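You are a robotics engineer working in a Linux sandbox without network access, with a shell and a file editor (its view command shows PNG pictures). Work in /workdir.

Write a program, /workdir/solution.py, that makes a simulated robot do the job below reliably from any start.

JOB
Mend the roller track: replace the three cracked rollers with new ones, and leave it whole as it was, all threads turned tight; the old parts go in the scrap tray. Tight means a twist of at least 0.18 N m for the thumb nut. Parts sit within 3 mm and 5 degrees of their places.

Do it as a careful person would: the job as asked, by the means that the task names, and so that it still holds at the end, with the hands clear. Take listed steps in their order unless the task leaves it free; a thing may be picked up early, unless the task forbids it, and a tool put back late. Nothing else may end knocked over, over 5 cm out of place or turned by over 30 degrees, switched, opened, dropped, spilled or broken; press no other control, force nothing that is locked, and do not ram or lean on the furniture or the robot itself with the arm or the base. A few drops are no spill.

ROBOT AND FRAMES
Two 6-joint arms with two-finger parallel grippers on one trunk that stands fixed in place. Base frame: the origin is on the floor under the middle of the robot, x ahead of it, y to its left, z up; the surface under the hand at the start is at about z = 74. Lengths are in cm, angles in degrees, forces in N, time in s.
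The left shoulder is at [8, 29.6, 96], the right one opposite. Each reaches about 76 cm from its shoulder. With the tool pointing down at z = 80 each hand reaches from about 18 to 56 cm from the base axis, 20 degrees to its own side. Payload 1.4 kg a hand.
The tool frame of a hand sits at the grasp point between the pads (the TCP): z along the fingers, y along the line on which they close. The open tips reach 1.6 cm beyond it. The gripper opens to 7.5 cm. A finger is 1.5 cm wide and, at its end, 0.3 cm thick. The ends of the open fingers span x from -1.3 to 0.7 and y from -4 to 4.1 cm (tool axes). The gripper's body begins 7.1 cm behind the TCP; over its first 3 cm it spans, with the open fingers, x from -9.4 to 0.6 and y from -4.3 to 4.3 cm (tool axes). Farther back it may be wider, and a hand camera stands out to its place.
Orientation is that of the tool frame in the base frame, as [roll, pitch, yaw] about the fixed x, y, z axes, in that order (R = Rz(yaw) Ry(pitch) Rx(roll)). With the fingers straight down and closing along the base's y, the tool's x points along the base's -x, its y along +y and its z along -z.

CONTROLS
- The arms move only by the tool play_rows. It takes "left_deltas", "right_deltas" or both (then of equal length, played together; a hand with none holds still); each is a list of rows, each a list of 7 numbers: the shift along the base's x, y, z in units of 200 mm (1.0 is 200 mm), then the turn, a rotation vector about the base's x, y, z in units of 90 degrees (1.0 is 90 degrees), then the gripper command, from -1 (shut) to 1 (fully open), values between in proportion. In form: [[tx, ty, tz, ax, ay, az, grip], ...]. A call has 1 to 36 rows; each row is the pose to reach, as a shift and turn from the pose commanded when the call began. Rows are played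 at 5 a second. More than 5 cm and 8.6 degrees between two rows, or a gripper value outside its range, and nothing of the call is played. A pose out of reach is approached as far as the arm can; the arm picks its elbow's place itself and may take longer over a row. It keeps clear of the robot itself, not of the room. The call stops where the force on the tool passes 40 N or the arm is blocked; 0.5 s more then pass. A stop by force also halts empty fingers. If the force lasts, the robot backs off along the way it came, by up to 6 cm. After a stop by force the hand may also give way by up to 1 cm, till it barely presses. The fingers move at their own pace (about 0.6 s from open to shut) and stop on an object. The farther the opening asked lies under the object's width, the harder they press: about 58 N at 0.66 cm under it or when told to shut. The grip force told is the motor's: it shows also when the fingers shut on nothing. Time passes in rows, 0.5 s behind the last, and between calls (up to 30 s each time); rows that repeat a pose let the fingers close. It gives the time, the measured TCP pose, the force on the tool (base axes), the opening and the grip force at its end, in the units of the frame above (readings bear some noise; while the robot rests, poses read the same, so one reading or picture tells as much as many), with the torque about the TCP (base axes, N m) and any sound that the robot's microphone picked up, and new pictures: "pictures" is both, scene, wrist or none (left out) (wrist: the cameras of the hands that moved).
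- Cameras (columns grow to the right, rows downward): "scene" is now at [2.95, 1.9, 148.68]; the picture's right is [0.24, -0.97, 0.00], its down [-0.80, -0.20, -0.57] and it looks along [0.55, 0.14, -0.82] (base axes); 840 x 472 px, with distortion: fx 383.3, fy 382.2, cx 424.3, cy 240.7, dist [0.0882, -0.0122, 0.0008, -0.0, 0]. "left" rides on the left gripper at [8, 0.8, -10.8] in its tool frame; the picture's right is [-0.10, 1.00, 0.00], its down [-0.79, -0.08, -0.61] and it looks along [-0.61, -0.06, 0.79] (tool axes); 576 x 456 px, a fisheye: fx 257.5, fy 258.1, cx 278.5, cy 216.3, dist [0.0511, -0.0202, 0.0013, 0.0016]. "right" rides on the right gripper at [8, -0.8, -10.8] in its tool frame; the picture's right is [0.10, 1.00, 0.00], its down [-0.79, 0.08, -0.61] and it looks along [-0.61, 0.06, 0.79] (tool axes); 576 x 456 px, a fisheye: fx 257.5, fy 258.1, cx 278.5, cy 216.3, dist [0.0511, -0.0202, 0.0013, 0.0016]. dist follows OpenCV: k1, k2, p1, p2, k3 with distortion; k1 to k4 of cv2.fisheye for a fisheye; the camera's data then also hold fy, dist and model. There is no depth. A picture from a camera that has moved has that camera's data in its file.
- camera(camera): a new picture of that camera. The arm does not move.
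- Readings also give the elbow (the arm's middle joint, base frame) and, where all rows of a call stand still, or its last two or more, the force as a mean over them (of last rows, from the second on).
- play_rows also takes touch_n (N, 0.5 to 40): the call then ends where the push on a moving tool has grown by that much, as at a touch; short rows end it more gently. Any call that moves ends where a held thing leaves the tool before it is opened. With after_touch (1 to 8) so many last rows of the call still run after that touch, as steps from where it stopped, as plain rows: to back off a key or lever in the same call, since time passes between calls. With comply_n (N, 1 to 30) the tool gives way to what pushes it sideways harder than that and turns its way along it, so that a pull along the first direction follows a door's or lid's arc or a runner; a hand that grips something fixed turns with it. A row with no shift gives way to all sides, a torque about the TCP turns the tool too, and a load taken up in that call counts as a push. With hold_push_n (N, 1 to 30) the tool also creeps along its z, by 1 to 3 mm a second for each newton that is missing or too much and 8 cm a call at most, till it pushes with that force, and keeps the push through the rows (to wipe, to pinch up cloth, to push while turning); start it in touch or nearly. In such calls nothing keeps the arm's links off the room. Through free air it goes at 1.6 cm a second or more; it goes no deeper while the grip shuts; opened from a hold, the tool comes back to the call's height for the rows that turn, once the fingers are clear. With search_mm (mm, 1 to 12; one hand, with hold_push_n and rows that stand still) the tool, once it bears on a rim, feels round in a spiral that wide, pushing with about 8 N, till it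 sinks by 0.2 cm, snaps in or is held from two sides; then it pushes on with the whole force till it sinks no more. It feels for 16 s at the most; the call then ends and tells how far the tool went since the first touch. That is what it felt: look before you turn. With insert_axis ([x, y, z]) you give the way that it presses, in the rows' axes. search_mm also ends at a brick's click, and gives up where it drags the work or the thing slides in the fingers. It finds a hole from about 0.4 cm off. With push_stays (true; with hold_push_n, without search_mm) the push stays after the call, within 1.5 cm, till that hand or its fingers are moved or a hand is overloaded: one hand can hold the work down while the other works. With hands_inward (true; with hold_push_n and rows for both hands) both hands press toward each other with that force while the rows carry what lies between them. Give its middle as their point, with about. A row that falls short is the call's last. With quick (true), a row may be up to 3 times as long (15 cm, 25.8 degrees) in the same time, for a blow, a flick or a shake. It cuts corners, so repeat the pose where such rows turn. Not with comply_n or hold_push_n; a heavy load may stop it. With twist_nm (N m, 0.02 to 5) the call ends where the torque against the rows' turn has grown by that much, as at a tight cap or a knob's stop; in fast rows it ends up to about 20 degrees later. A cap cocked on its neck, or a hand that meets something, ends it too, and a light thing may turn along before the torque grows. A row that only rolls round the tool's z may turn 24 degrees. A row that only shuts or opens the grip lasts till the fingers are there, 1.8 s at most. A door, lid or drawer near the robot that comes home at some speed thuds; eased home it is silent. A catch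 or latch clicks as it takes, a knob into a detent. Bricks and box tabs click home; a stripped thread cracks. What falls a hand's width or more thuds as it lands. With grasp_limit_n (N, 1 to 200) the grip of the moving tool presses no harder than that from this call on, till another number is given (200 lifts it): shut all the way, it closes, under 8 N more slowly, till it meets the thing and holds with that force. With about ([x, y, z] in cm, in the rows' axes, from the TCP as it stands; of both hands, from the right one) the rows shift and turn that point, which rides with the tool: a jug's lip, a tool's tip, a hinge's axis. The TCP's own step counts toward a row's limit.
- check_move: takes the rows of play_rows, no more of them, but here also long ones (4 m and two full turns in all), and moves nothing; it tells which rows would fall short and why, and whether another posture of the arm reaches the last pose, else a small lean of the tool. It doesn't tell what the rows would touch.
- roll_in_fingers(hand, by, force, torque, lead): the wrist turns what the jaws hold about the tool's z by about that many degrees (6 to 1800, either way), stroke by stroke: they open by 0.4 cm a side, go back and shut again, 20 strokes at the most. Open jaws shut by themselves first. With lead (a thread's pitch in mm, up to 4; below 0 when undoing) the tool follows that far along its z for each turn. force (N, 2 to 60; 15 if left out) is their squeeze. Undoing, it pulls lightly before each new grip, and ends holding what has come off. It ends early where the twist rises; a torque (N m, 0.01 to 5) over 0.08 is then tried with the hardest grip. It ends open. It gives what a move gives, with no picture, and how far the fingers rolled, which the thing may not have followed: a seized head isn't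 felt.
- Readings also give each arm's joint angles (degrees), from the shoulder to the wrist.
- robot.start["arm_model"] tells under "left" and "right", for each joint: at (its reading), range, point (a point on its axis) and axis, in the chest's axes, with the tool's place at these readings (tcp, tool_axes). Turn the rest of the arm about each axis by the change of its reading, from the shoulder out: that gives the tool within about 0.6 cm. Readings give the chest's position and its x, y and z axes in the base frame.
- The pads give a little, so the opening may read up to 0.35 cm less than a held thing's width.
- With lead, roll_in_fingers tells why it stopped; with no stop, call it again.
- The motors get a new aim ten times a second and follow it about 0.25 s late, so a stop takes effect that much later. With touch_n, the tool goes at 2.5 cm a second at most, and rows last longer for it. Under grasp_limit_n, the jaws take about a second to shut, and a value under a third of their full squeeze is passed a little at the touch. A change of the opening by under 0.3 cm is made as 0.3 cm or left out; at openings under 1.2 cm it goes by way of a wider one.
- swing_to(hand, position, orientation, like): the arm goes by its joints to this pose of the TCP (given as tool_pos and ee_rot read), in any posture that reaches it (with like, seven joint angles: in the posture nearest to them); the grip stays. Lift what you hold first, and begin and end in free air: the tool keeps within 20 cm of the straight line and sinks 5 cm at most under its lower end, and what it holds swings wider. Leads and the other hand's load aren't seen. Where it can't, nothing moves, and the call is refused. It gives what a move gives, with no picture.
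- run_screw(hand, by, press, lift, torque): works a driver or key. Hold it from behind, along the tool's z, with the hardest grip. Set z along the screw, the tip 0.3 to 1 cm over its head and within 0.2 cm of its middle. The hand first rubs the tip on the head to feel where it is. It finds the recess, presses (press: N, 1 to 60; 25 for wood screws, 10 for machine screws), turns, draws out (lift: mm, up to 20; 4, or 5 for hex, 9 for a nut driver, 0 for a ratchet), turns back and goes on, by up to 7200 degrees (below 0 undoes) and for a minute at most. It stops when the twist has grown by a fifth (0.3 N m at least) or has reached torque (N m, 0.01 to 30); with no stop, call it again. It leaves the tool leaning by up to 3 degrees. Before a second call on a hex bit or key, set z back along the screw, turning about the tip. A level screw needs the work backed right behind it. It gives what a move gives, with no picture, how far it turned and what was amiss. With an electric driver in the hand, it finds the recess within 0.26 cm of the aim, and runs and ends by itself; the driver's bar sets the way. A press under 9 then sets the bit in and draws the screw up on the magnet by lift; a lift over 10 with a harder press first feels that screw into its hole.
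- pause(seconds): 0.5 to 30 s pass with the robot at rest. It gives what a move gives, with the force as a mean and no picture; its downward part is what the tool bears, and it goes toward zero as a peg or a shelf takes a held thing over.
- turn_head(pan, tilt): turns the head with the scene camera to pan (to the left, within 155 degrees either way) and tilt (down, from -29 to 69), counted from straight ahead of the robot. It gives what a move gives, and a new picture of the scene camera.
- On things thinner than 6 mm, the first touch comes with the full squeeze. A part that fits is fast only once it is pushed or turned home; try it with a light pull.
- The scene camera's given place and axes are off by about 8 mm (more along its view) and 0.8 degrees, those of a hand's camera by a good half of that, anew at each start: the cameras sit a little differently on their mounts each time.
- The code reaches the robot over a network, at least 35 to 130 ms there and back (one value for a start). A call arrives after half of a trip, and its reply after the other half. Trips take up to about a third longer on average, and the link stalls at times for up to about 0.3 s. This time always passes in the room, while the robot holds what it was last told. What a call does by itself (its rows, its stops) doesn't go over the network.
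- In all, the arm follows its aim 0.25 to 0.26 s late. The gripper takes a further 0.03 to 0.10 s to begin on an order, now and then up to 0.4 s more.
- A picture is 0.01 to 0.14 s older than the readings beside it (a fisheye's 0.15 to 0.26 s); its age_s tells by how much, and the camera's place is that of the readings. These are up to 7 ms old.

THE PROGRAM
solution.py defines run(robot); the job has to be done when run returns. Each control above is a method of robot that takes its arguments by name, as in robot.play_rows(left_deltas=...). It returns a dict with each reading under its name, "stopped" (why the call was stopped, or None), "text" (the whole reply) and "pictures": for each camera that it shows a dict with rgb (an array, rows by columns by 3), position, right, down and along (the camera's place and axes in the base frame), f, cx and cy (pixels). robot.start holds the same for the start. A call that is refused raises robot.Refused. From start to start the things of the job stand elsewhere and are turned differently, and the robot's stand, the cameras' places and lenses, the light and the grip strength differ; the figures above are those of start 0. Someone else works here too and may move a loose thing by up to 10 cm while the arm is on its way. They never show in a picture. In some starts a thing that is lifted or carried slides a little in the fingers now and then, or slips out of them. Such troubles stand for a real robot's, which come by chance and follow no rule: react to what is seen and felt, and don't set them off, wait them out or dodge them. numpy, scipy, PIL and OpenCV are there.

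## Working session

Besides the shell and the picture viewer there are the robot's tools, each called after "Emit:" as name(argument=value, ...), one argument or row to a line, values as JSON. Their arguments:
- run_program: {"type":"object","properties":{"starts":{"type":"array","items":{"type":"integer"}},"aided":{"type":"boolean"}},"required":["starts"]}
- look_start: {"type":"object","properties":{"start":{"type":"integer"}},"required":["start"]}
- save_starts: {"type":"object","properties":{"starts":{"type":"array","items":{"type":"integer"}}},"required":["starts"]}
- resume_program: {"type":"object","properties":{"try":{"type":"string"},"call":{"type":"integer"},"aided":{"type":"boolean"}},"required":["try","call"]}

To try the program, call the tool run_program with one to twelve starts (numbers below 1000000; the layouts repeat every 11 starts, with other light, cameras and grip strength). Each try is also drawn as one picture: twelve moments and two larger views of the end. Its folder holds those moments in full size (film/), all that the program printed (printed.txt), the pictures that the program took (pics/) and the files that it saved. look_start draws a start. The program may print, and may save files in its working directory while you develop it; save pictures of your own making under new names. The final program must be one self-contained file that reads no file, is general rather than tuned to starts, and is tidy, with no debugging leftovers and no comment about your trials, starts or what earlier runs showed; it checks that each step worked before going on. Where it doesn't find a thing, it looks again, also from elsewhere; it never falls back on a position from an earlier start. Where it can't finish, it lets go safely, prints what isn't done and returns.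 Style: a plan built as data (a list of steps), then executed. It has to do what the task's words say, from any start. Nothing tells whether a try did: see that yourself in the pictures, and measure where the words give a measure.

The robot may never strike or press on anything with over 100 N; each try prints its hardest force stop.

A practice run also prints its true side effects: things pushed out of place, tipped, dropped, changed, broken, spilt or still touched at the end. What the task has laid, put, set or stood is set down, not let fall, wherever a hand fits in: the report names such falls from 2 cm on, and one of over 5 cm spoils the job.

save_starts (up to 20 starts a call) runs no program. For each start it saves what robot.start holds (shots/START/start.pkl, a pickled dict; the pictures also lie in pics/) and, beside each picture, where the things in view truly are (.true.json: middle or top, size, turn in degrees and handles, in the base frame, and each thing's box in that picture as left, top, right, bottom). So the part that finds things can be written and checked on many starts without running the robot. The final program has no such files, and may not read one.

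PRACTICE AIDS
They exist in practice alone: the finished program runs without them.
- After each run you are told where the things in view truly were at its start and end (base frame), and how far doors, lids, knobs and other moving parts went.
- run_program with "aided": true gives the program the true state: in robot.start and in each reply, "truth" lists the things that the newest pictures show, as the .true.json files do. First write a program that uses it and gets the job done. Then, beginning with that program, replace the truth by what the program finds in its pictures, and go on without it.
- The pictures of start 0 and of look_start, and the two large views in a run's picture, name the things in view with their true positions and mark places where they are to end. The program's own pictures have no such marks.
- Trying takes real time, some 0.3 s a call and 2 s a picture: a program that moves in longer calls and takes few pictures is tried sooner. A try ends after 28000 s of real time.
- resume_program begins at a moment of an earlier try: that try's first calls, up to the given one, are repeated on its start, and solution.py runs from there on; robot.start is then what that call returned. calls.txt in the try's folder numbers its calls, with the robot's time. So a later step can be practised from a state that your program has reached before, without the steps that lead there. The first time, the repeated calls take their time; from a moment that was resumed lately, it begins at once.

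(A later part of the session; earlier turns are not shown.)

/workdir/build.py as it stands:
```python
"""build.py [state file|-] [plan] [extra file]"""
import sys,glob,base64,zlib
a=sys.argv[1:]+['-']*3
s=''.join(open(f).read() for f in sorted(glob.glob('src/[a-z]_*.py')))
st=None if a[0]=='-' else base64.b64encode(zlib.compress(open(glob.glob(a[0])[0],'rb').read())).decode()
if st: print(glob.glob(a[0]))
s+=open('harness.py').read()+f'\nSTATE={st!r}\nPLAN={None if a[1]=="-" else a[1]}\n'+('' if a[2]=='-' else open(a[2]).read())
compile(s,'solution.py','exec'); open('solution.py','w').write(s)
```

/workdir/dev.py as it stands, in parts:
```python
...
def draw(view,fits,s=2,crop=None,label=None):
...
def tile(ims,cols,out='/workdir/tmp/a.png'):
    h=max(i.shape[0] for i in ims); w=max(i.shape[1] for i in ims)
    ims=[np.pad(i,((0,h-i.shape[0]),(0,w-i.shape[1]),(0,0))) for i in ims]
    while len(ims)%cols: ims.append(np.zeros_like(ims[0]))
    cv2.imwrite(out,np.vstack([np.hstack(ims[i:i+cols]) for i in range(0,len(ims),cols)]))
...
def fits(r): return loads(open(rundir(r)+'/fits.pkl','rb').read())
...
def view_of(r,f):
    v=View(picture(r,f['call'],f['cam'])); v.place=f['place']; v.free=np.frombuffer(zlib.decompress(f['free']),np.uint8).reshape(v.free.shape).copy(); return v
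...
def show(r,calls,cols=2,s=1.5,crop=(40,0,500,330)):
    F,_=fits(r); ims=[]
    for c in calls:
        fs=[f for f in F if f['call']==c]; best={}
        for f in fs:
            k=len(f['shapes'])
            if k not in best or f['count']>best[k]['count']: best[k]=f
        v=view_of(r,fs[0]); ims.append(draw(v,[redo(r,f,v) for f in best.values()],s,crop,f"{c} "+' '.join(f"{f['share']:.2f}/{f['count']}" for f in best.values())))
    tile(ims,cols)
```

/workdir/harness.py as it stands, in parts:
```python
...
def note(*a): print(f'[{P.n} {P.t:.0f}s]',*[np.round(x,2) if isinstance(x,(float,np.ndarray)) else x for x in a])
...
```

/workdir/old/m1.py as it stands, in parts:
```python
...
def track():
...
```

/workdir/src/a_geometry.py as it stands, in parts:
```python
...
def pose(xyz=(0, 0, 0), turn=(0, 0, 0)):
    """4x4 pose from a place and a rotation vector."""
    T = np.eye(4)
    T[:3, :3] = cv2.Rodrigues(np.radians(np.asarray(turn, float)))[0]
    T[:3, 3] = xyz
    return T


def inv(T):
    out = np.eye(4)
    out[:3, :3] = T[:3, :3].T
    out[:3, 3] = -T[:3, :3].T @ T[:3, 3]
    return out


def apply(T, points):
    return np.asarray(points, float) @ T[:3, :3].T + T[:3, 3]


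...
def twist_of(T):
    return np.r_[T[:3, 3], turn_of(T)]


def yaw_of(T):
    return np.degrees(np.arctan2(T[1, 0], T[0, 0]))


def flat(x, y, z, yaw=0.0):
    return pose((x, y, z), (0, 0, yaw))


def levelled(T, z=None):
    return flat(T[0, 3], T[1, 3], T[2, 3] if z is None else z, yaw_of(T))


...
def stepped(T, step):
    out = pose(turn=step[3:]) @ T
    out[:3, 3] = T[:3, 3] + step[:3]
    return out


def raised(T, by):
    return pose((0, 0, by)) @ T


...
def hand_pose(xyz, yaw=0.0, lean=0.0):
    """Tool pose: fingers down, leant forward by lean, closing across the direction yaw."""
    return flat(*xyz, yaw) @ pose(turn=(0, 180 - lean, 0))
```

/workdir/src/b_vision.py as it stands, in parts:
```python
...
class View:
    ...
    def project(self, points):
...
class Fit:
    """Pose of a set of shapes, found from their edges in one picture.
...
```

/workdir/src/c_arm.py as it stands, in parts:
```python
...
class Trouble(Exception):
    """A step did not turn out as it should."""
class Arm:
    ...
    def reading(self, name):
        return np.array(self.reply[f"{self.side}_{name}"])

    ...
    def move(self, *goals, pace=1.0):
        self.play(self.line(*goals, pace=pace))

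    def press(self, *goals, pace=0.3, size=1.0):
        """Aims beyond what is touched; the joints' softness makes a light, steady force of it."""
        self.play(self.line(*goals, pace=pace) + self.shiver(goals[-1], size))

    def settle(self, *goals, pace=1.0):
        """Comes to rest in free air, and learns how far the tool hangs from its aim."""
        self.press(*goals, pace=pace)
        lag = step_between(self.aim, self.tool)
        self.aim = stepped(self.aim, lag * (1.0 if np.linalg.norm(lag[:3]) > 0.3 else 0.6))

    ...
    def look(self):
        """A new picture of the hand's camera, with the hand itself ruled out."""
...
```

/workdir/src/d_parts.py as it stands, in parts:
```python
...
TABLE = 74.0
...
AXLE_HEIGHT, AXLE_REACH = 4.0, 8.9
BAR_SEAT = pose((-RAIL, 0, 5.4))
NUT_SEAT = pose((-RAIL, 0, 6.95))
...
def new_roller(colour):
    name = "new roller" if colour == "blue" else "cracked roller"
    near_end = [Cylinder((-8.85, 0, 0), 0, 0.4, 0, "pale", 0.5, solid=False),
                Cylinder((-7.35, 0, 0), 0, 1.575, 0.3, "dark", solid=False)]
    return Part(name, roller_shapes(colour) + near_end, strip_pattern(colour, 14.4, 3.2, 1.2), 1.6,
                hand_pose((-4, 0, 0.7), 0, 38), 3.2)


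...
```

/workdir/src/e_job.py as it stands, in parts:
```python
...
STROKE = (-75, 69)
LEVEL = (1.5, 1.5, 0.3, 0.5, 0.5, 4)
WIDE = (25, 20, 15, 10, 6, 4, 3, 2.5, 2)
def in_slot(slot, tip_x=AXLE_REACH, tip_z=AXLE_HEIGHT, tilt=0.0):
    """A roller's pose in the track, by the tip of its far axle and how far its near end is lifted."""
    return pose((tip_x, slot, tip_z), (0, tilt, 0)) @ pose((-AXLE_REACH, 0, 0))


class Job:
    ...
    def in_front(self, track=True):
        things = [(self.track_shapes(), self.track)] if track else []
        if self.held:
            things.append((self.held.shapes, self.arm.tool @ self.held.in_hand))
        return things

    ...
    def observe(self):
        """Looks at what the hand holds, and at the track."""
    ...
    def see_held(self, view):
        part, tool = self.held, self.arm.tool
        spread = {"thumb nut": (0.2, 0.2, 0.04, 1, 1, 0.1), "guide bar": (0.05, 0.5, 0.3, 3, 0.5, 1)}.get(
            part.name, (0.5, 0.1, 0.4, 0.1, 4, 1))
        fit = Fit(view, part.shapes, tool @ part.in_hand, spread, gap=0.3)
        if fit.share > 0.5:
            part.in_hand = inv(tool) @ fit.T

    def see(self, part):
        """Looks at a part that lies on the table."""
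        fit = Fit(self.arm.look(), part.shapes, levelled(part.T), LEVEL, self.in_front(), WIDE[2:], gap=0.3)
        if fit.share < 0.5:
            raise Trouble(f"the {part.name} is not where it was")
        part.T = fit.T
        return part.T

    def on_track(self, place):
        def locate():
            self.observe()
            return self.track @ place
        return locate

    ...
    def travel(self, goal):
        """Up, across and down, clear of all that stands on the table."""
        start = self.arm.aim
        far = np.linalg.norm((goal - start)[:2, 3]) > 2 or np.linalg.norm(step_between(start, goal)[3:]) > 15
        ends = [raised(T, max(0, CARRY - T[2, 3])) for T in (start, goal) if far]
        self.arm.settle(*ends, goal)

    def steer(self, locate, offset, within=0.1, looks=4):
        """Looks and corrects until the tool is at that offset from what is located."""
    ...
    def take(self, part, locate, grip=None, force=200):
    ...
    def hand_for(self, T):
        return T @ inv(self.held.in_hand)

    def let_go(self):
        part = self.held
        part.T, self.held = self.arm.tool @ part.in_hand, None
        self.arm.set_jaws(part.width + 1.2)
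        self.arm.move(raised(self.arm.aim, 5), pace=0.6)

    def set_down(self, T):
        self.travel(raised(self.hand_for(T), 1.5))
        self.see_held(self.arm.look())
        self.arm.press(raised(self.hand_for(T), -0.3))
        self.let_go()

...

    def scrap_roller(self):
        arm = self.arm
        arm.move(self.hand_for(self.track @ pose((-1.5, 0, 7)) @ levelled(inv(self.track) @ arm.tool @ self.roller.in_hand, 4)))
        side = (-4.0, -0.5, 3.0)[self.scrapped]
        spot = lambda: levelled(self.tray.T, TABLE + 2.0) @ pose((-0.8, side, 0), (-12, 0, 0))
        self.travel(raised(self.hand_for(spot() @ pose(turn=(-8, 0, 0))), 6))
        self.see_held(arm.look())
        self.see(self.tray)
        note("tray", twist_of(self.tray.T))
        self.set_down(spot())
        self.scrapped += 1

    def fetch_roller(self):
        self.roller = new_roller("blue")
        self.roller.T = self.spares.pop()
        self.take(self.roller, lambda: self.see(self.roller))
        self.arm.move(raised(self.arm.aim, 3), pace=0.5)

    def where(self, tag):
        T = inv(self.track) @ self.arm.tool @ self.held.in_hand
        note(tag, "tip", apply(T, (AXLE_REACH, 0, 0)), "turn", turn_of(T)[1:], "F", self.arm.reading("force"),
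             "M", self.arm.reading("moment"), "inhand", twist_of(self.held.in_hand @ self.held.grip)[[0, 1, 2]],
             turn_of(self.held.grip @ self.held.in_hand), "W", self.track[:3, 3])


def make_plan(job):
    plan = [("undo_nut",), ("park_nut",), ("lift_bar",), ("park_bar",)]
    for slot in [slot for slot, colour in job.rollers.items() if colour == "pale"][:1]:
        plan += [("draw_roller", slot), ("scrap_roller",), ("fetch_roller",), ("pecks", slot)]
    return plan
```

```bash
cd /workdir && python3 - <<'E'
from dev import *
F,C=fits('013'); print([(f['call'],len(f['shapes']),round(f['share'],2)) for f in F][:20])
show('013',[146,147,149,155,163,178],2,1.6,(40,20,500,330))
E
```

```text
[(146, 3, 0.74), (147, 1, 0.61), (149, 3, 0.42), (156, 3, 0.86), (158, 3, 0.8), (160, 3, 0.83), (161, 3, 0.83), (163, 3, 0.79), (165, 3, 0.72), (168, 3, 0.84), (168, 34, 0.88), (169, 3, 0.82), (169, 34, 0.88), (171, 3, 0.67), (171, 34, 0.87), (173, 3, 0.69), (173, 34, 0.88), (175, 3, 0.73), (175, 34, 0.87), (176, 3, 0.75)]Traceback (most recent call last):
  File "<stdin>", line 3, in <module>
  File "/workdir/dev.py", line 47, in show
    v=view_of(r,fs[0]); ims.append(draw(v,[redo(r,f,v) for f in best.values()],s,crop,f"{c} "+' '.join(f"{f['share']:.2f}/{f['count']}" for f in best.values())))
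                ~~^^^
IndexError: list index out of range
```

View /workdir/tmp/a.png

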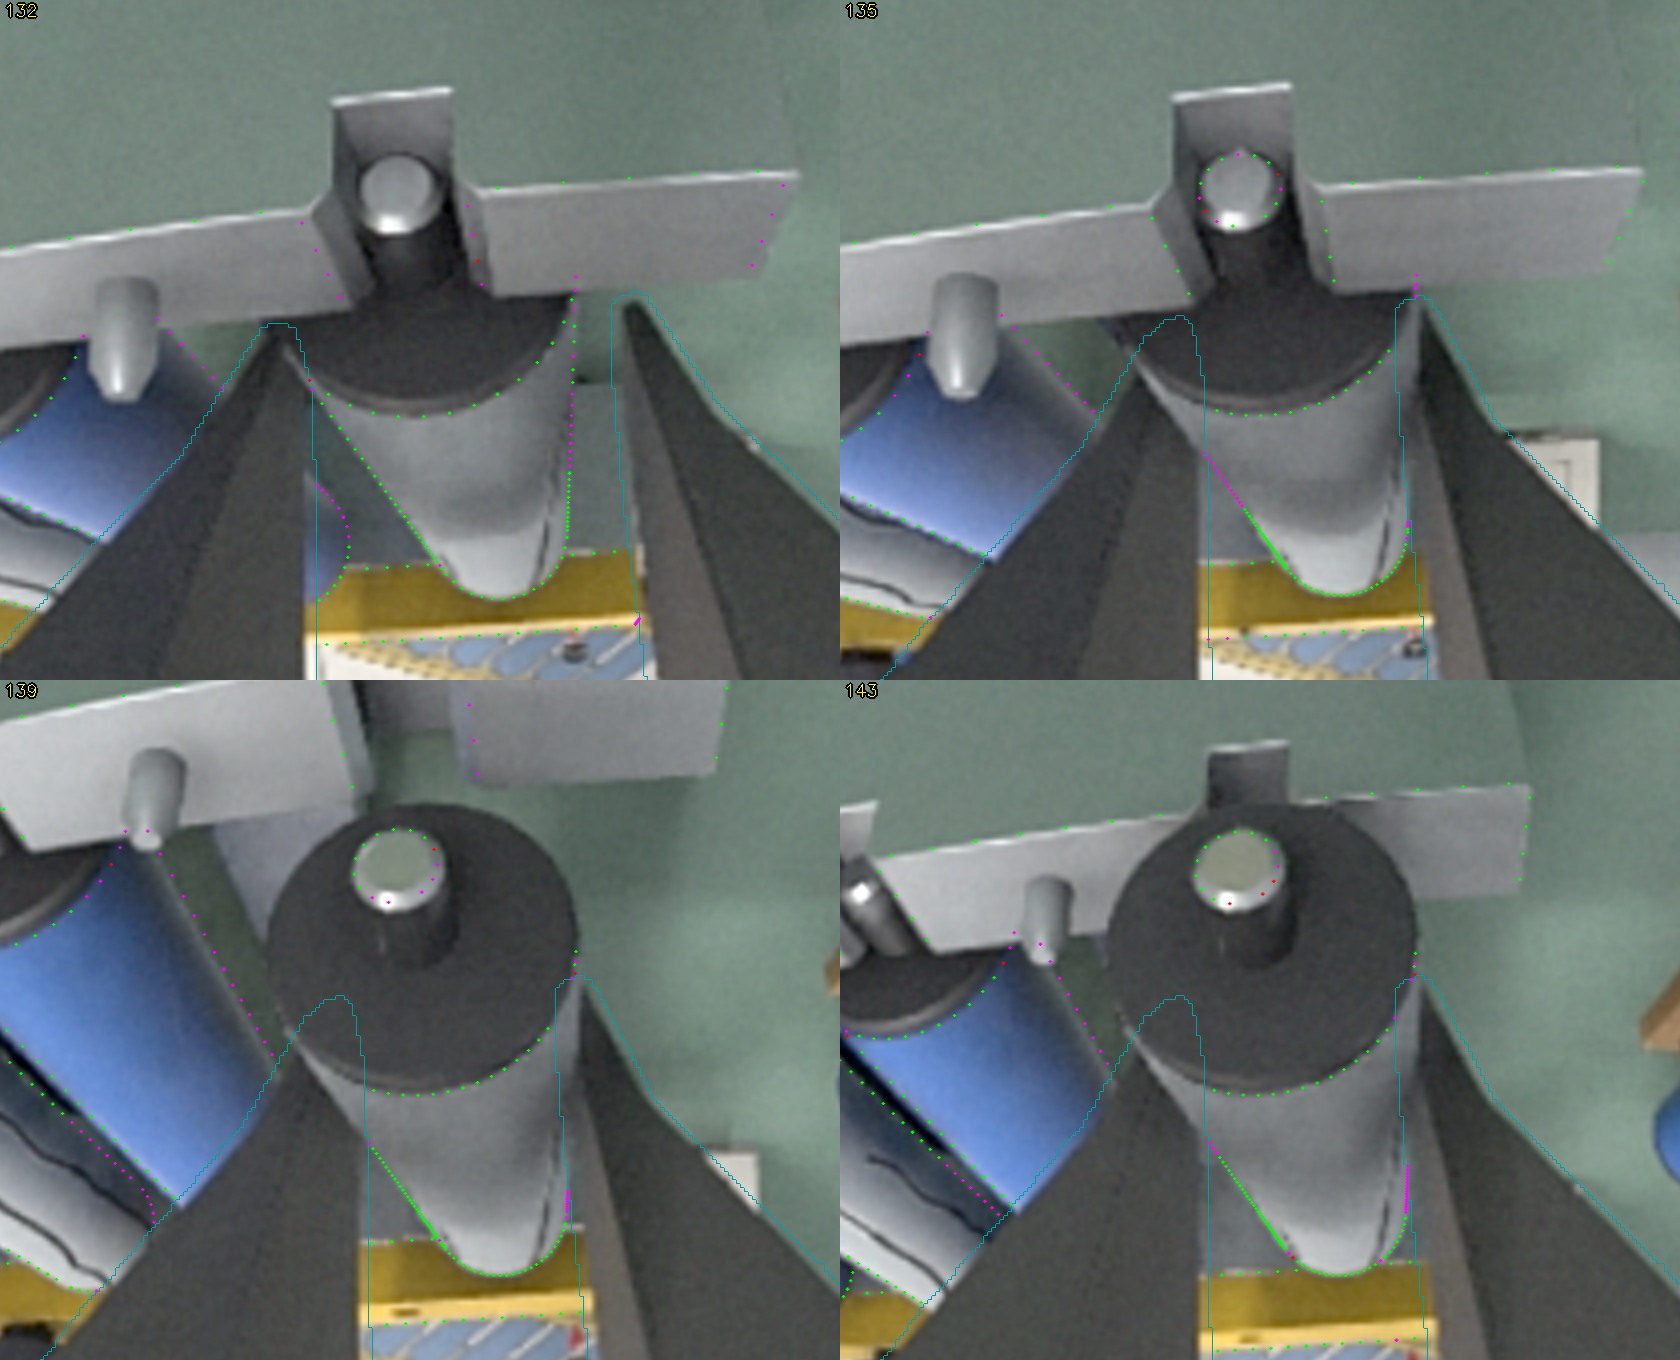

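```bash
cd /workdir && sed -i "s/    F,_=fits(r); ims=\[\]/    F,_=fits(r); ims=[]; calls=[min({f['call'] for f in F},key=lambda x:abs(x-c)) for c in calls]/" dev.py && python3 - <<'E'
from dev import *
show('013',[147,149,156,178],2,1.6,(40,20,500,330))
E
```

```text
(no output)
```

View /workdir/tmp/a.png

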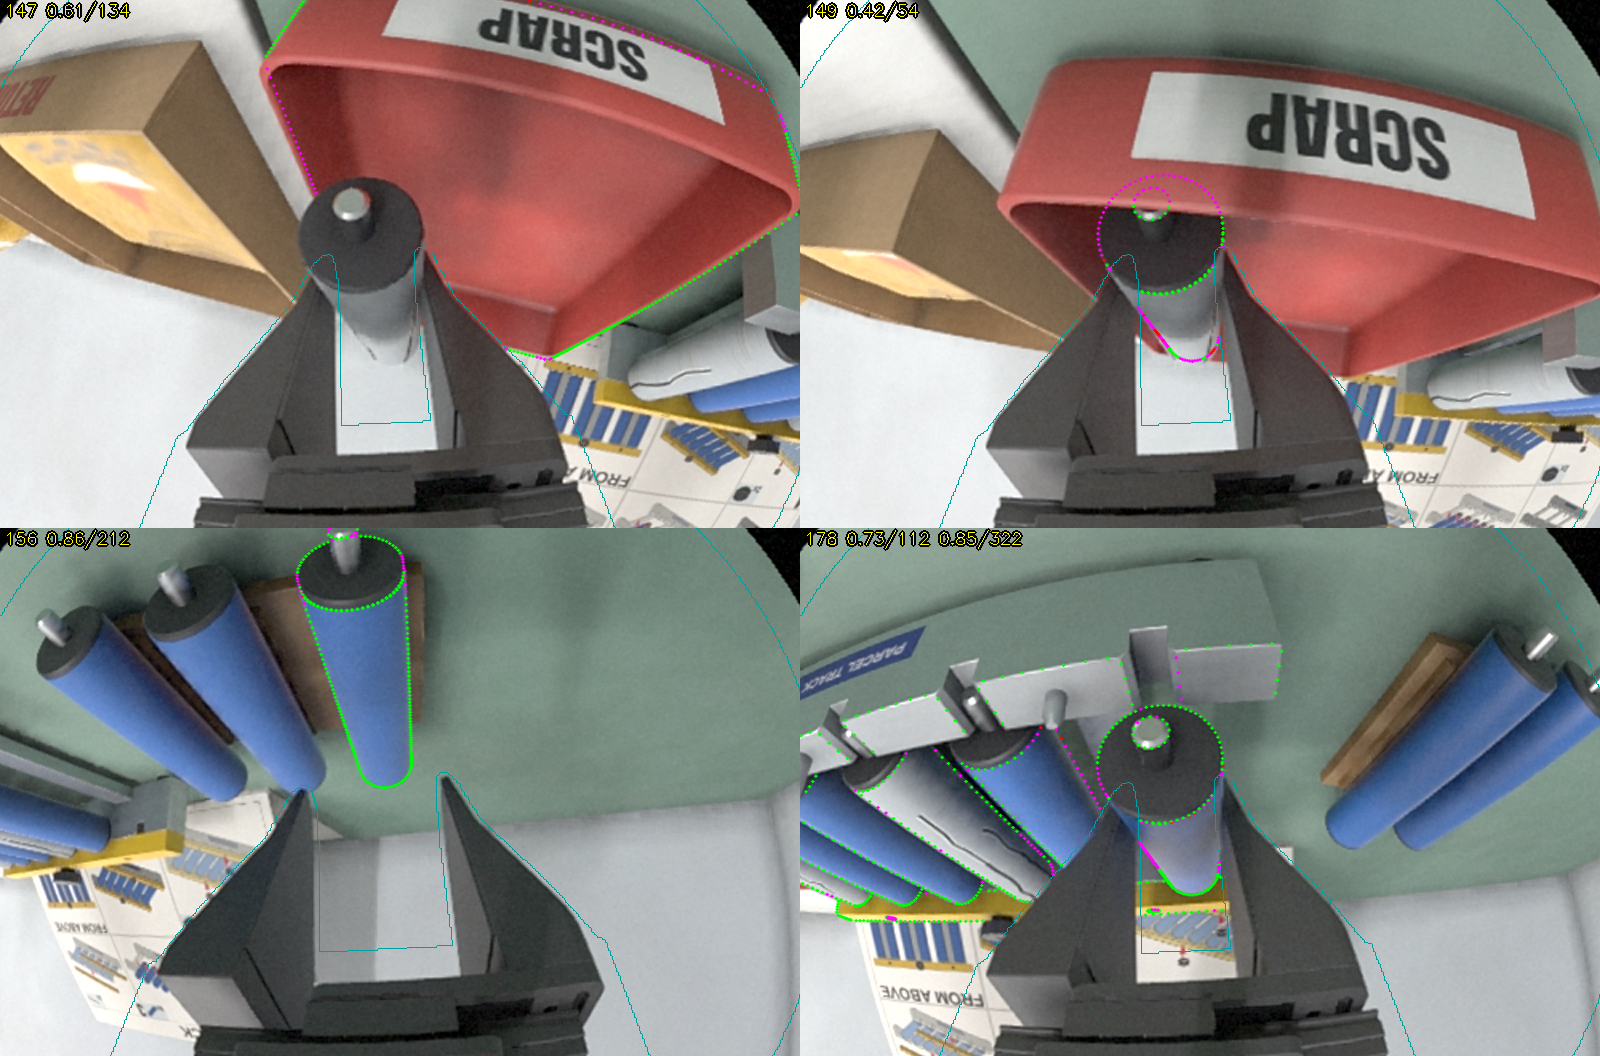

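```bash
cd /workdir && python3 - <<'E'
s=open('src/e_job.py').read()
a=s.index('    def scrap_roller(self):'); b=s.index('    def where(self, tag):')
s=s[:a]+'''    def scrap_roller(self):
        arm = self.arm
        arm.move(self.hand_for(self.track @ pose((-1.5, 0, 7)) @ levelled(inv(self.track) @ arm.tool @ self.roller.in_hand, 4)))
        side = (-3.5, -0.3, 3.1)[self.scrapped]
        spot = lambda: levelled(self.tray.T, TABLE + 2.0) @ pose((-0.5, side, 0), (-12, 0, 0))
        self.travel(raised(self.hand_for(spot() @ pose(turn=(-8, 0, 0))), 6))
        self.see_held(arm.look())
        self.see(self.tray)
        note("tray", twist_of(self.tray.T))
        self.set_down(spot())
        self.scrapped += 1

    def fetch_roller(self):
        self.roller = new_roller("blue")
        self.roller.T = self.spares.pop()
        self.take(self.roller, lambda: self.see(self.roller))
        self.arm.move(raised(self.arm.aim, 3), pace=0.5)

    def held_in_track(self):
        return inv(self.track) @ self.arm.tool @ self.held.in_hand

    def bring(self, place, within=0.1, looks=3):
        """Steers the held part to a place in the track."""
        self.steer(self.on_track(place), lambda: inv(self.held.in_hand), within, looks)

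    def push(self, place, pace=0.2):
        """Presses the held part toward a place in the track, and tells where it got to."""
        self.arm.press(self.hand_for(self.track @ place), pace=pace)
        self.observe()
        return self.held_in_track()

    def seat_roller(self, slot):
        arm = self.arm
        self.travel(self.hand_for(self.track @ in_slot(slot, 6.6, 7.5, 8.3)))
        self.observe()
        for side, lift in ((0, 0.15), (0.15, 0.2), (-0.15, 0.2), (0, -0.1), (0, 0.35), (0.3, 0.1), (-0.3, 0.1)) * 2:
            self.bring(in_slot(slot + side, 7.2, 4.2 + lift, 8.3))
            self.where("before")
            tip = apply(self.push(in_slot(slot + side, 8.6, 4.1 + lift, 8.3)), (AXLE_REACH, 0, 0))
            self.where("pushed")
            if tip[0] > 8.1 and abs(tip[2] - 4.05) < 0.3:
                break
            arm.settle(self.hand_for(self.track @ in_slot(slot, 7.0, 4.2, 8.5)), pace=0.3)
        else:
            raise Trouble("the axle does not find its slot")
        for place in (in_slot(slot, 9.3, 4.0, 8), in_slot(slot, 9.2, 4.0, 4), in_slot(slot, 8.9, 3.8, -0.3)):
            got = self.push(place)
            self.where("down")
        self.let_go()
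        self.rollers[slot] = "blue"

    def seat_bar(self):
        arm = self.arm
        self.take(self.bar, lambda: self.see(self.bar))
        self.travel(self.hand_for(self.track @ raised(BAR_SEAT, 4)))
        self.bring(raised(BAR_SEAT, 3.2), 0.07, 4)
        for rise in (1.9, 1.2, 0.4, -0.4):
            note("bar", twist_of(inv(BAR_SEAT) @ self.held_in_track()), arm.reading("force"))
            self.push(raised(BAR_SEAT, rise))
        note("bar", twist_of(inv(BAR_SEAT) @ self.held_in_track()), arm.reading("force"))
        self.let_go()
        self.bar_on = True

    def fetch_nut(self):
        self.nut.T = levelled(self.nut.T) @ pose(turn=(0, 0, yaw_of(self.track) - 90 - yaw_of(self.nut.T)))
        self.take(self.nut, lambda: self.see(self.nut), force=30)
        self.travel(self.hand_for(self.track @ raised(NUT_SEAT, 3) @ pose(turn=(0, 0, STROKE[1]))))

'''+s[b:]
s=s.replace('''[:1]:
        plan += [("draw_roller", slot), ("scrap_roller",), ("fetch_roller",), ("pecks", slot)]
''',''':
        plan += [("draw_roller", slot), ("scrap_roller",), ("fetch_roller",), ("seat_roller", slot)]
    plan += [("seat_bar",), ("fetch_nut",)]
''')
s=s.replace('''        fit = Fit(self.arm.look(), part.shapes, levelled(part.T), LEVEL, self.in_front(), WIDE[2:], gap=0.3)
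''','''        view, guess = self.arm.look(), levelled(part.T)
        spread = LEVEL[:5] + (0.1,) if part is self.nut else LEVEL
        fit = Fit(view, part.shapes, guess, spread, self.in_front(), gap=0.3)
        if fit.share < 0.75:
            fit = max([fit] + [Fit(view, part.shapes, guess, spread, self.in_front(), WIDE[2:], 0.3, guess @ pose(shift))
                               for shift in [(0, 0, 0)] + [sign * d for sign in (-1, 1) for d in np.eye(3)[:2]]],
                      key=lambda fit: fit.share)
''')
open('src/e_job.py','w').write(s)
E
python3 build.py 'runs/013*/state_7_*' '[("seat_roller",13.0)]+[x for s in (2.6,-13.0) for x in [("draw_roller",s),("scrap_roller",),("fetch_roller",),("seat_roller",s)]]+[("seat_bar",),("fetch_nut",)]'
```

```text
['runs/013_start5/state_7_166.pkl']
```

Emit:
resume_program(
  try="013_start5",
  call=166,
)

```text
start 5: the program ran to its end; ended at 504 s after 79 calls; force stops 0; side effects: rt rest is still touched; rt roller2 is still touched; picture: runs/014_start5/film.png
truly, at the start (base frame, cm): track frame middle [54.6, 13.3, 77.6], turned -86.0 degrees; blue roller middle [53.8, 48.0, 76.4], turned -100.0 degrees; blue roller middle [54.0, 21.1, 78.0], turned -86.0 degrees; blue roller middle [52.9, 42.9, 76.4], turned -100.0 degrees; blue roller middle [54.8, 10.7, 78.0], turned -86.0 degrees; blue roller middle [55.2, 5.5, 78.0], turned -86.0 degrees; blue roller middle [52.1, 37.8, 76.4], turned -100.0 degrees; guide bar middle [45.9, 12.7, 79.4], turned -86.0 degrees; guide bar middle [63.3, 13.9, 79.4], turned -86.0 degrees; thumb nut middle [45.9, 12.7, 80.9], turned -86.0 degrees; thumb nut middle [63.3, 13.9, 80.9], turned -86.0 degrees; cracked roller middle [53.6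, 26.3, 78.0], turned -86.0 degrees; cracked roller middle [54.4, 15.9, 78.0], turned -86.0 degrees; cracked roller middle [55.5, 0.4, 78.0], turned -86.0 degrees; scrap top [52.8, -13.3, 74.4], turned -90.0 degrees; scrap tray middle [52.8, -13.3, 76.0], turned -90.0 degrees
truly, at the end (base frame, cm): track frame middle [54.6, 13.3, 77.6], turned -86.0 degrees; blue roller middle [53.7, 26.4, 78.0], turned -86.0 degrees; blue roller middle [54.0, 21.1, 78.0], turned -86.0 degrees; blue roller middle [54.3, 15.5, 82.0], turned -86.0 degrees; blue roller middle [54.8, 10.7, 78.0], turned -86.0 degrees; blue roller middle [55.2, 5.5, 78.0], turned -86.0 degrees; blue roller middle [54.2, 10.3, 82.0], turned -86.0 degrees; guide bar middle [33.1, 11.8, 74.8], turned -86.0 degrees; guide bar middle [63.3, 13.9, 79.4], turned -86.0 degrees; thumb nut middle [39.2, 12.2, 74.7], turned -112.0 degrees; thumb nut middle [63.3, 13.9, 80.9], turned -86.0 degrees; cracked roller middle [52.9, -18.1, 76.0], turned -85.0 degrees; cracked roller middle [52.8, -14.3, 76.0], turned -89.0 degrees; cracked roller middle [55.5, 0.3, 78.0], turned -86.0 degrees; scrap top [52.7, -13.6, 74.4], turned -89.0 degrees; roller rest middle [53.8, 15.4, 80.3], turned -86.0 degrees
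0.1 ] F [-0.1  0.1 -0.5] M [ 0.01 -0.05  0.  ] inhand [-0.31  0.    0.2 ] [-0.25 -0.17 -0.24] W [54.57 13.25 74.14]
[203 432s] (8.1, 4.15, 8.2) tip [7.71 2.76 3.64] turn [ 9.03 -0.13] F [-0.7 -0.1 -2.1] M [-0.01  0.02  0.01] inhand [-0.31  0.    0.2 ] [-0.25 -0.18 -0.24] W [54.57 13.26 74.11]
[205 435s] (6.8, 4.3, 8.5) tip [6.48 2.7  3.81] turn [ 9.35 -0.09] F [ 0.3 -0.4 -0.9] M [-0.01  0.06 -0.01] inhand [-0.31  0.    0.21] [-0.25 -0.18 -0.27] W [54.54 13.24 74.11]
[205 435s] STEP 9 ('scrap_roller',)
[209 442s] tray [ 53.25 -13.74  76.61   0.38  -0.04   0.67]
[214 451s] STEP 10 ('fetch_roller',)
[228 473s] STEP 11 ('seat_roller', 2.6)
[236 489s] before tip [8.8  2.03 6.58] turn [ 5.06 -0.27] F [-1.2 -0.1 14.2] M [ 0.18 -0.03  0.01] inhand [ 0.1  -0.03 -0.06] [  0.04 -10.57   0.01] W [54.47 13.34 73.96]
[238 492s] pushed tip [8.89 2.04 7.64] turn [ 0.53 -0.15] F [-2.   0.5 20.3] M [0.12 0.11 0.01] inhand [ 0.25 -0.03 -0.12] [  0.04 -17.62   0.01] W [54.42 13.43 73.83]
[245 504s]   !! stopped in row 3 (left hand): the arm was blocked (hand on something outside); the commanded pose is now the measured one ['stops so far: 1', 'stopped in row 3 (left hand): the arm was blocked (hand on something outside); the commanded pose is now the measured one']
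Traceback (most recent call last):
  File "solution.py", line 985, in run
    f(*plan[k][1:]) if f else globals()[plan[k][0]](job,*plan[k][1:])
    ~^^^^^^^^^^^^^^
  File "solution.py", line 884, in seat_roller
    self.bring(in_slot(slot + side, 7.2, 4.2 + lift, 8.3))
    ~~~~~~~~~~^^^^^^^^^^^^^^^^^^^^^^^^^^^^^^^^^^^^^^^^^^^^
  File "solution.py", line 871, in bring
    self.steer(self.on_track(place), lambda: inv(self.held.in_hand), within, looks)
    ~~~~~~~~~~^^^^^^^^^^^^^^^^^^^^^^^^^^^^^^^^^^^^^^^^^^^^^^^^^^^^^^^^^^^^^^^^^^^^^
  File "solution.py", line 720, in steer
    self.arm.settle(goal, pace=0.5)
    ~~~~~~~~~~~~~~~^^^^^^^^^^^^^^^^
  File "solution.py", line 480, in settle
    self.press(*goals, pace=pace)
    ~~~~~~~~~~^^^^^^^^^^^^^^^^^^^
  File "solution.py", line 476, in press
    self.play(self.line(*goals, pace=pace) + self.shiver(goals[-1], size))
    ~~~~~~~~~^^^^^^^^^^^^^^^^^^^^^^^^^^^^^^^^^^^^^^^^^^^^^^^^^^^^^^^^^^^^^
  File "solution.py", line 454, in play
    raise Trouble(f"the arm stopped ({self.reply['stopped'] or 'out of reach'})")
<run_path>.Trouble: the arm stopped (stopped in row 3 (left hand): the arm was blocked (hand on something outside); the commanded pose is now the measured one)
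```

```bash
cd /workdir && head -24 runs/014_start5/printed.txt | cut -c1-170; python3 - <<'E'
from dev import *
F,C=fits('014'); print([(f['call'],round(f['share'],2)) for f in F if 214<f['call']<232]); print([(n,r['left_gripper_width'],r['left_force']) for n,k,r in C if 222<n<232 and r.get('left_force')])
show('014',[218,222,227,230],2,2.2,(130,20,340,260))
E
```

```text
[166 377s] STEP 7 ('seat_roller', 13.0)
[174 391s] before tip [ 7.14 12.95  4.29] turn [ 8.47 -0.14] F [ 0.6  0.1 -1. ] M [-0.05  0.01 -0.02] inhand [ 0.02  0.   -0.08] [0.11 0.43 0.28] W [54.55 13.29 74.  ]
[176 394s] pushed tip [ 8.46 13.12  4.12] turn [8.62 0.18] F [-0.3 -0.3 -1.1] M [0.   0.06 0.01] inhand [ 0.02 -0.   -0.08] [0.11 0.4  0.28] W [54.59 13.2  73.99]
[178 397s] down tip [ 9.02 13.    3.99] turn [ 8.36 -0.16] F [-2.6 -0.7  0. ] M [ 0.01 -0.1  -0.03] inhand [ 0.01 -0.   -0.06] [0.11 0.25 0.26] W [54.64 13.24 73.95]
[180 401s] down tip [ 9.18 12.93  3.98] turn [ 4.08 -0.06] F [-2.1 -0.7  0.5] M [-0.01 -0.06  0.  ] inhand [ 0.02 -0.   -0.07] [0.11 0.26 0.25] W [54.55 13.33 74.  ]
[182 404s] down tip [ 9.18 13.    4.15] turn [-0.65 -0.18] F [-0.4  0.4 -1.2] M [-0.01  0.06 -0.01] inhand [ 0.02 -0.   -0.07] [0.11 0.26 0.25] W [54.5  13.24 73.95]
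[184 407s] STEP 8 ('draw_roller', 2.6)
[197 422s] gripped tip [9.14 2.49 3.97] turn [ 0.07 -0.32] F [-0.8  0.7  0.6] M [-0.03 -0.01  0.01] inhand [-0.31 -0.    0.2 ] [-0.25 -0.14 -0.16] W [54.51 13.26 74.07]
[199 426s] (8.85, 4.03, 4) tip [8.99 2.59 3.95] turn [3.87 0.04] F [ 0.6 -0.7 -0.7] M [ 0.01 -0.06  0.  ] inhand [-0.32 -0.    0.21] [-0.25 -0.16 -0.22] W [54.53 13.28 74
[201 429s] (8.8, 4.05, 8.2) tip [8.81 2.67 3.94] turn [8.27 0.1 ] F [-0.1  0.1 -0.5] M [ 0.01 -0.05  0.  ] inhand [-0.31  0.    0.2 ] [-0.25 -0.17 -0.24] W [54.57 13.25 7
[203 432s] (8.1, 4.15, 8.2) tip [7.71 2.76 3.64] turn [ 9.03 -0.13] F [-0.7 -0.1 -2.1] M [-0.01  0.02  0.01] inhand [-0.31  0.    0.2 ] [-0.25 -0.18 -0.24] W [54.57 13.26
[205 435s] (6.8, 4.3, 8.5) tip [6.48 2.7  3.81] turn [ 9.35 -0.09] F [ 0.3 -0.4 -0.9] M [-0.01  0.06 -0.01] inhand [-0.31  0.    0.21] [-0.25 -0.18 -0.27] W [54.54 13.24 
[205 435s] STEP 9 ('scrap_roller',)
[209 442s] tray [ 53.25 -13.74  76.61   0.38  -0.04   0.67]
[214 451s] STEP 10 ('fetch_roller',)
[228 473s] STEP 11 ('seat_roller', 2.6)
[236 489s] before tip [8.8  2.03 6.58] turn [ 5.06 -0.27] F [-1.2 -0.1 14.2] M [ 0.18 -0.03  0.01] inhand [ 0.1  -0.03 -0.06] [  0.04 -10.57   0.01] W [54.47 13.34 73.96]
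[238 492s] pushed tip [8.89 2.04 7.64] turn [ 0.53 -0.15] F [-2.   0.5 20.3] M [0.12 0.11 0.01] inhand [ 0.25 -0.03 -0.12] [  0.04 -17.62   0.01] W [54.42 13.43 73.83]
[245 504s]   !! stopped in row 3 (left hand): the arm was blocked (hand on something outside); the commanded pose is now the measured one ['stops so far: 1', 'stopped in 
Traceback (most recent call last):
  File "solution.py", line 985, in run
    f(*plan[k][1:]) if f else globals()[plan[k][0]](job,*plan[k][1:])
    ~^^^^^^^^^^^^^^
  File "solution.py", line 884, in seat_roller
[(218, 0.89), (220, 0.82), (222, 0.85), (223, 0.84), (225, 0.76), (227, 0.69), (227, 0.68), (227, 0.69), (227, 0.21), (227, 0.69), (227, 0.68), (230, 0.77), (230, 0.67), (231, 0.78), (231, 0.68)]
[(224, 4.68, [0.7, 0.7, 0.9]), (226, 3.14, [-0.1, 0.4, 0.0]), (228, 3.14, [-0.2, 0.5, -3.0]), (229, 3.14, [-0.4, 0.8, -0.7])]
```

View /workdir/tmp/a.png

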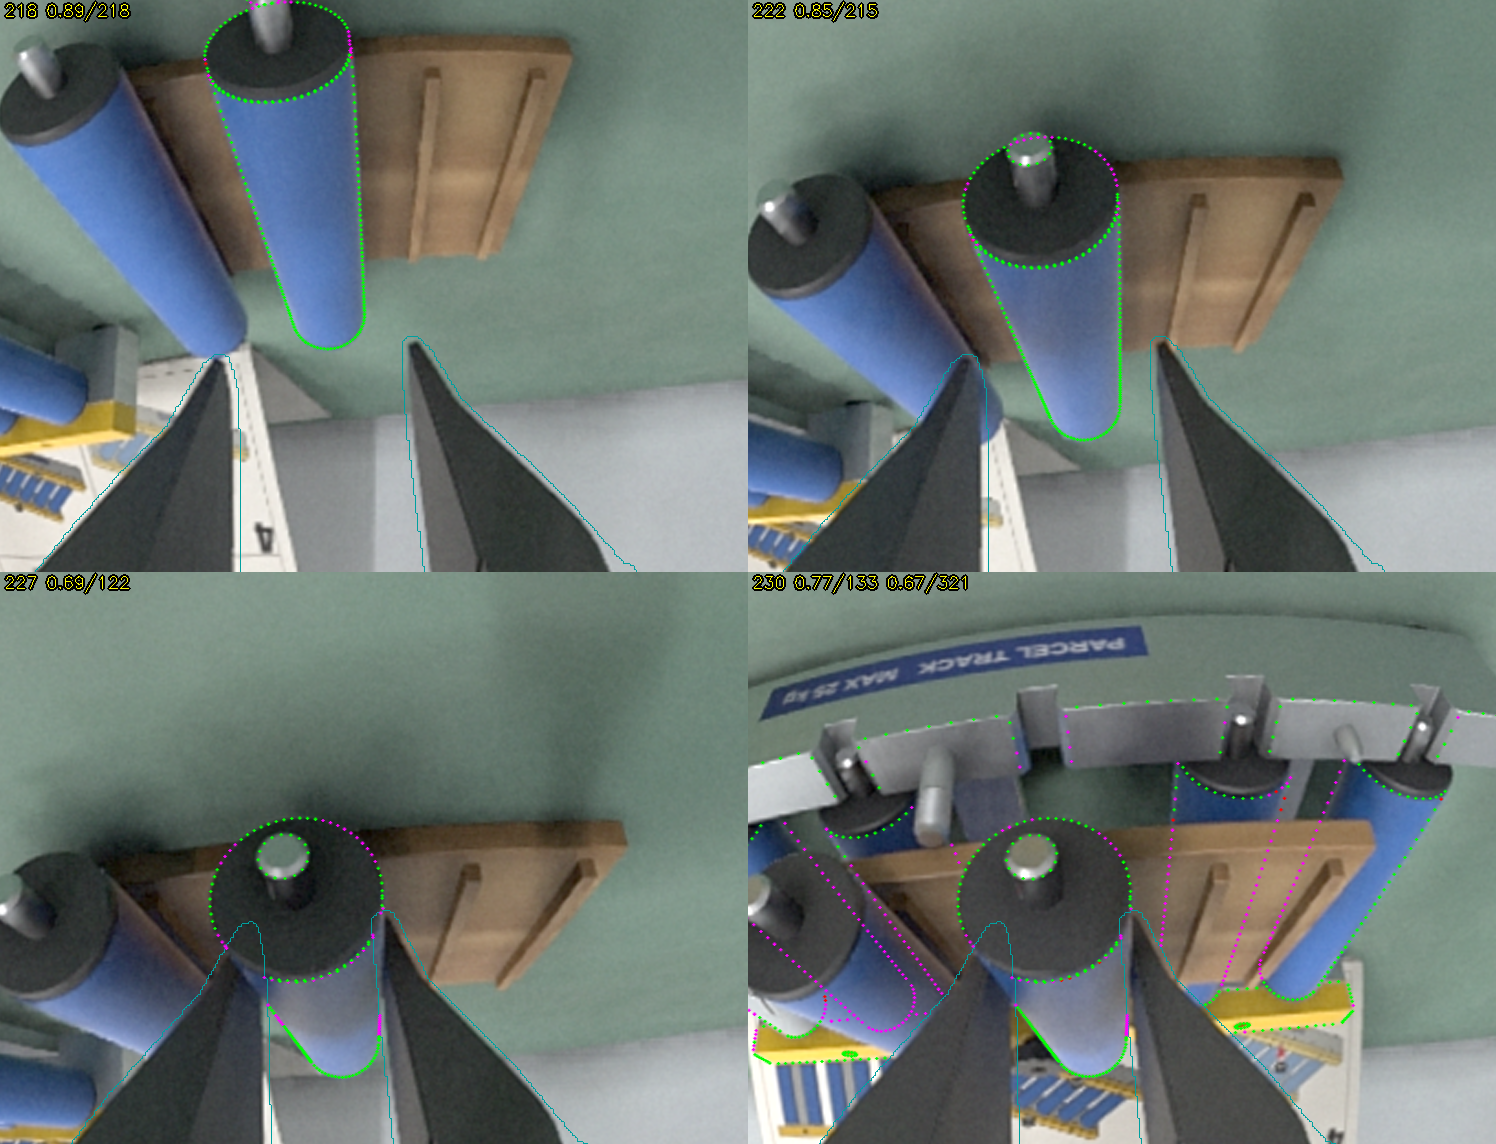

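```bash
cd /workdir && python3 - <<'E'
from dev import *
F,C=fits('013'); ims=[]
T=flat(52.8,-13.3,74)
for c in (147,149):
    f=[f for f in F if f['call']==c][0]; v=view_of('013',f); im=draw(v,[],1.5)
    for z,col in((0,(255,255,0)),(4,(0,255,0))):
        for a,b in (((-1,-1),(-1,1)),((-1,1),(1,1)),((1,1),(1,-1)),((1,-1),(-1,-1))):
            P=np.linspace((a[0]*11.25,a[1]*7,z),(b[0]*11.25,b[1]*7,z),50)
            for p in v.project(apply(T,P)): cv2.circle(im,tuple(np.round((p+.5)*1.5-.5).astype(int)),1,col,-1)
    ims.append(im[:450])
tile(ims,2)
E
```

```text
(no output)
```

View /workdir/tmp/a.png

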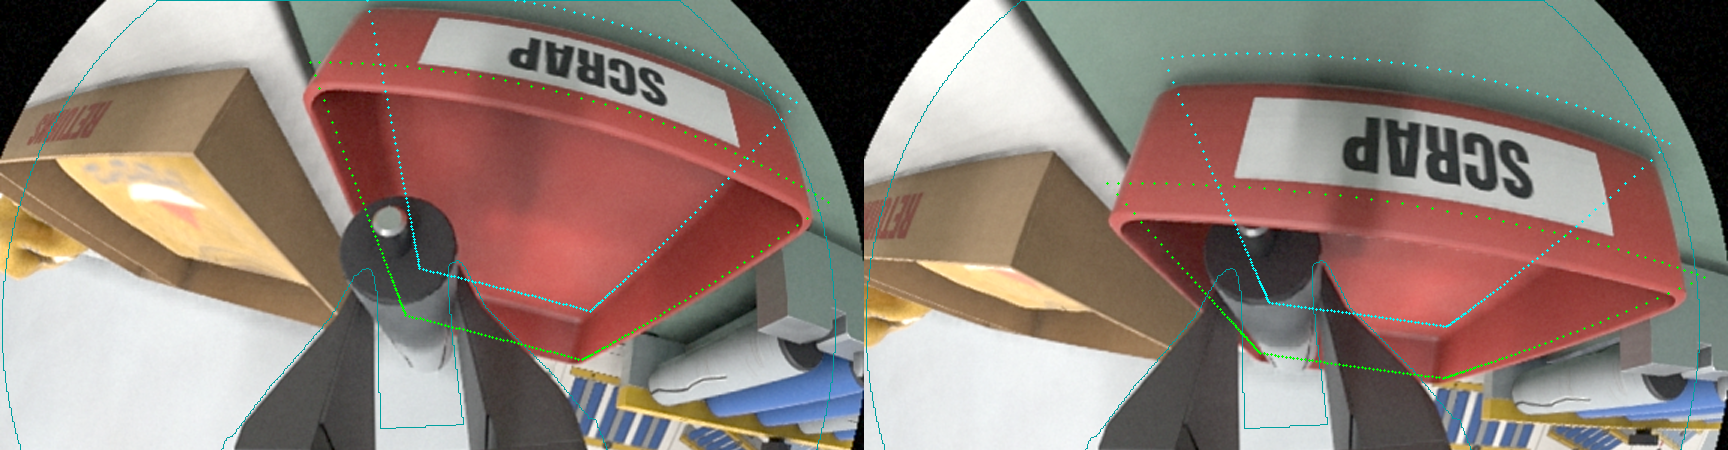

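```bash
cd /workdir && python3 - <<'E'
s=open('src/e_job.py').read()
s=s.replace("spot = lambda: levelled(self.tray.T, TABLE + 2.0) @","spot = lambda: self.tray.T @")
s=s.replace("spread = LEVEL[:5] + (0.1,) if part is self.nut else LEVEL","spread = (1.5, 1.5, 0.05, 0.1, 0.1, 0.1) if part is self.nut else (1.5, 1.5, 0.7, 0.7, 0.7, 4)")
s=s.replace("in_slot(slot, 8.9, 3.8, -0.3)","in_slot(slot, 8.75, 3.75, -0.3)")
open('src/e_job.py','w').write(s)
s=open('src/d_parts.py').read()
s=s.replace("hand_pose((-4, 0, 0.7), 0, 38), 3.2)","hand_pose((-4, 0, 1.0 if colour == \"blue\" else 0.7), 0, 38), 3.2)")
open('src/d_parts.py','w').write(s)
s=open('src/c_arm.py').read()
s=s.replace('''        self.aim = stepped(self.aim, lag * (''','''        if np.linalg.norm(lag[:3]) > 1.0 and np.linalg.norm(self.reading("force")) > 5:
            raise Trouble("the hand meets something")
        self.aim = stepped(self.aim, lag * (''')
open('src/c_arm.py','w').write(s)
E
python3 build.py 'runs/014*/state_9_*'
```

```text
['runs/014_start5/state_9_205.pkl']
```

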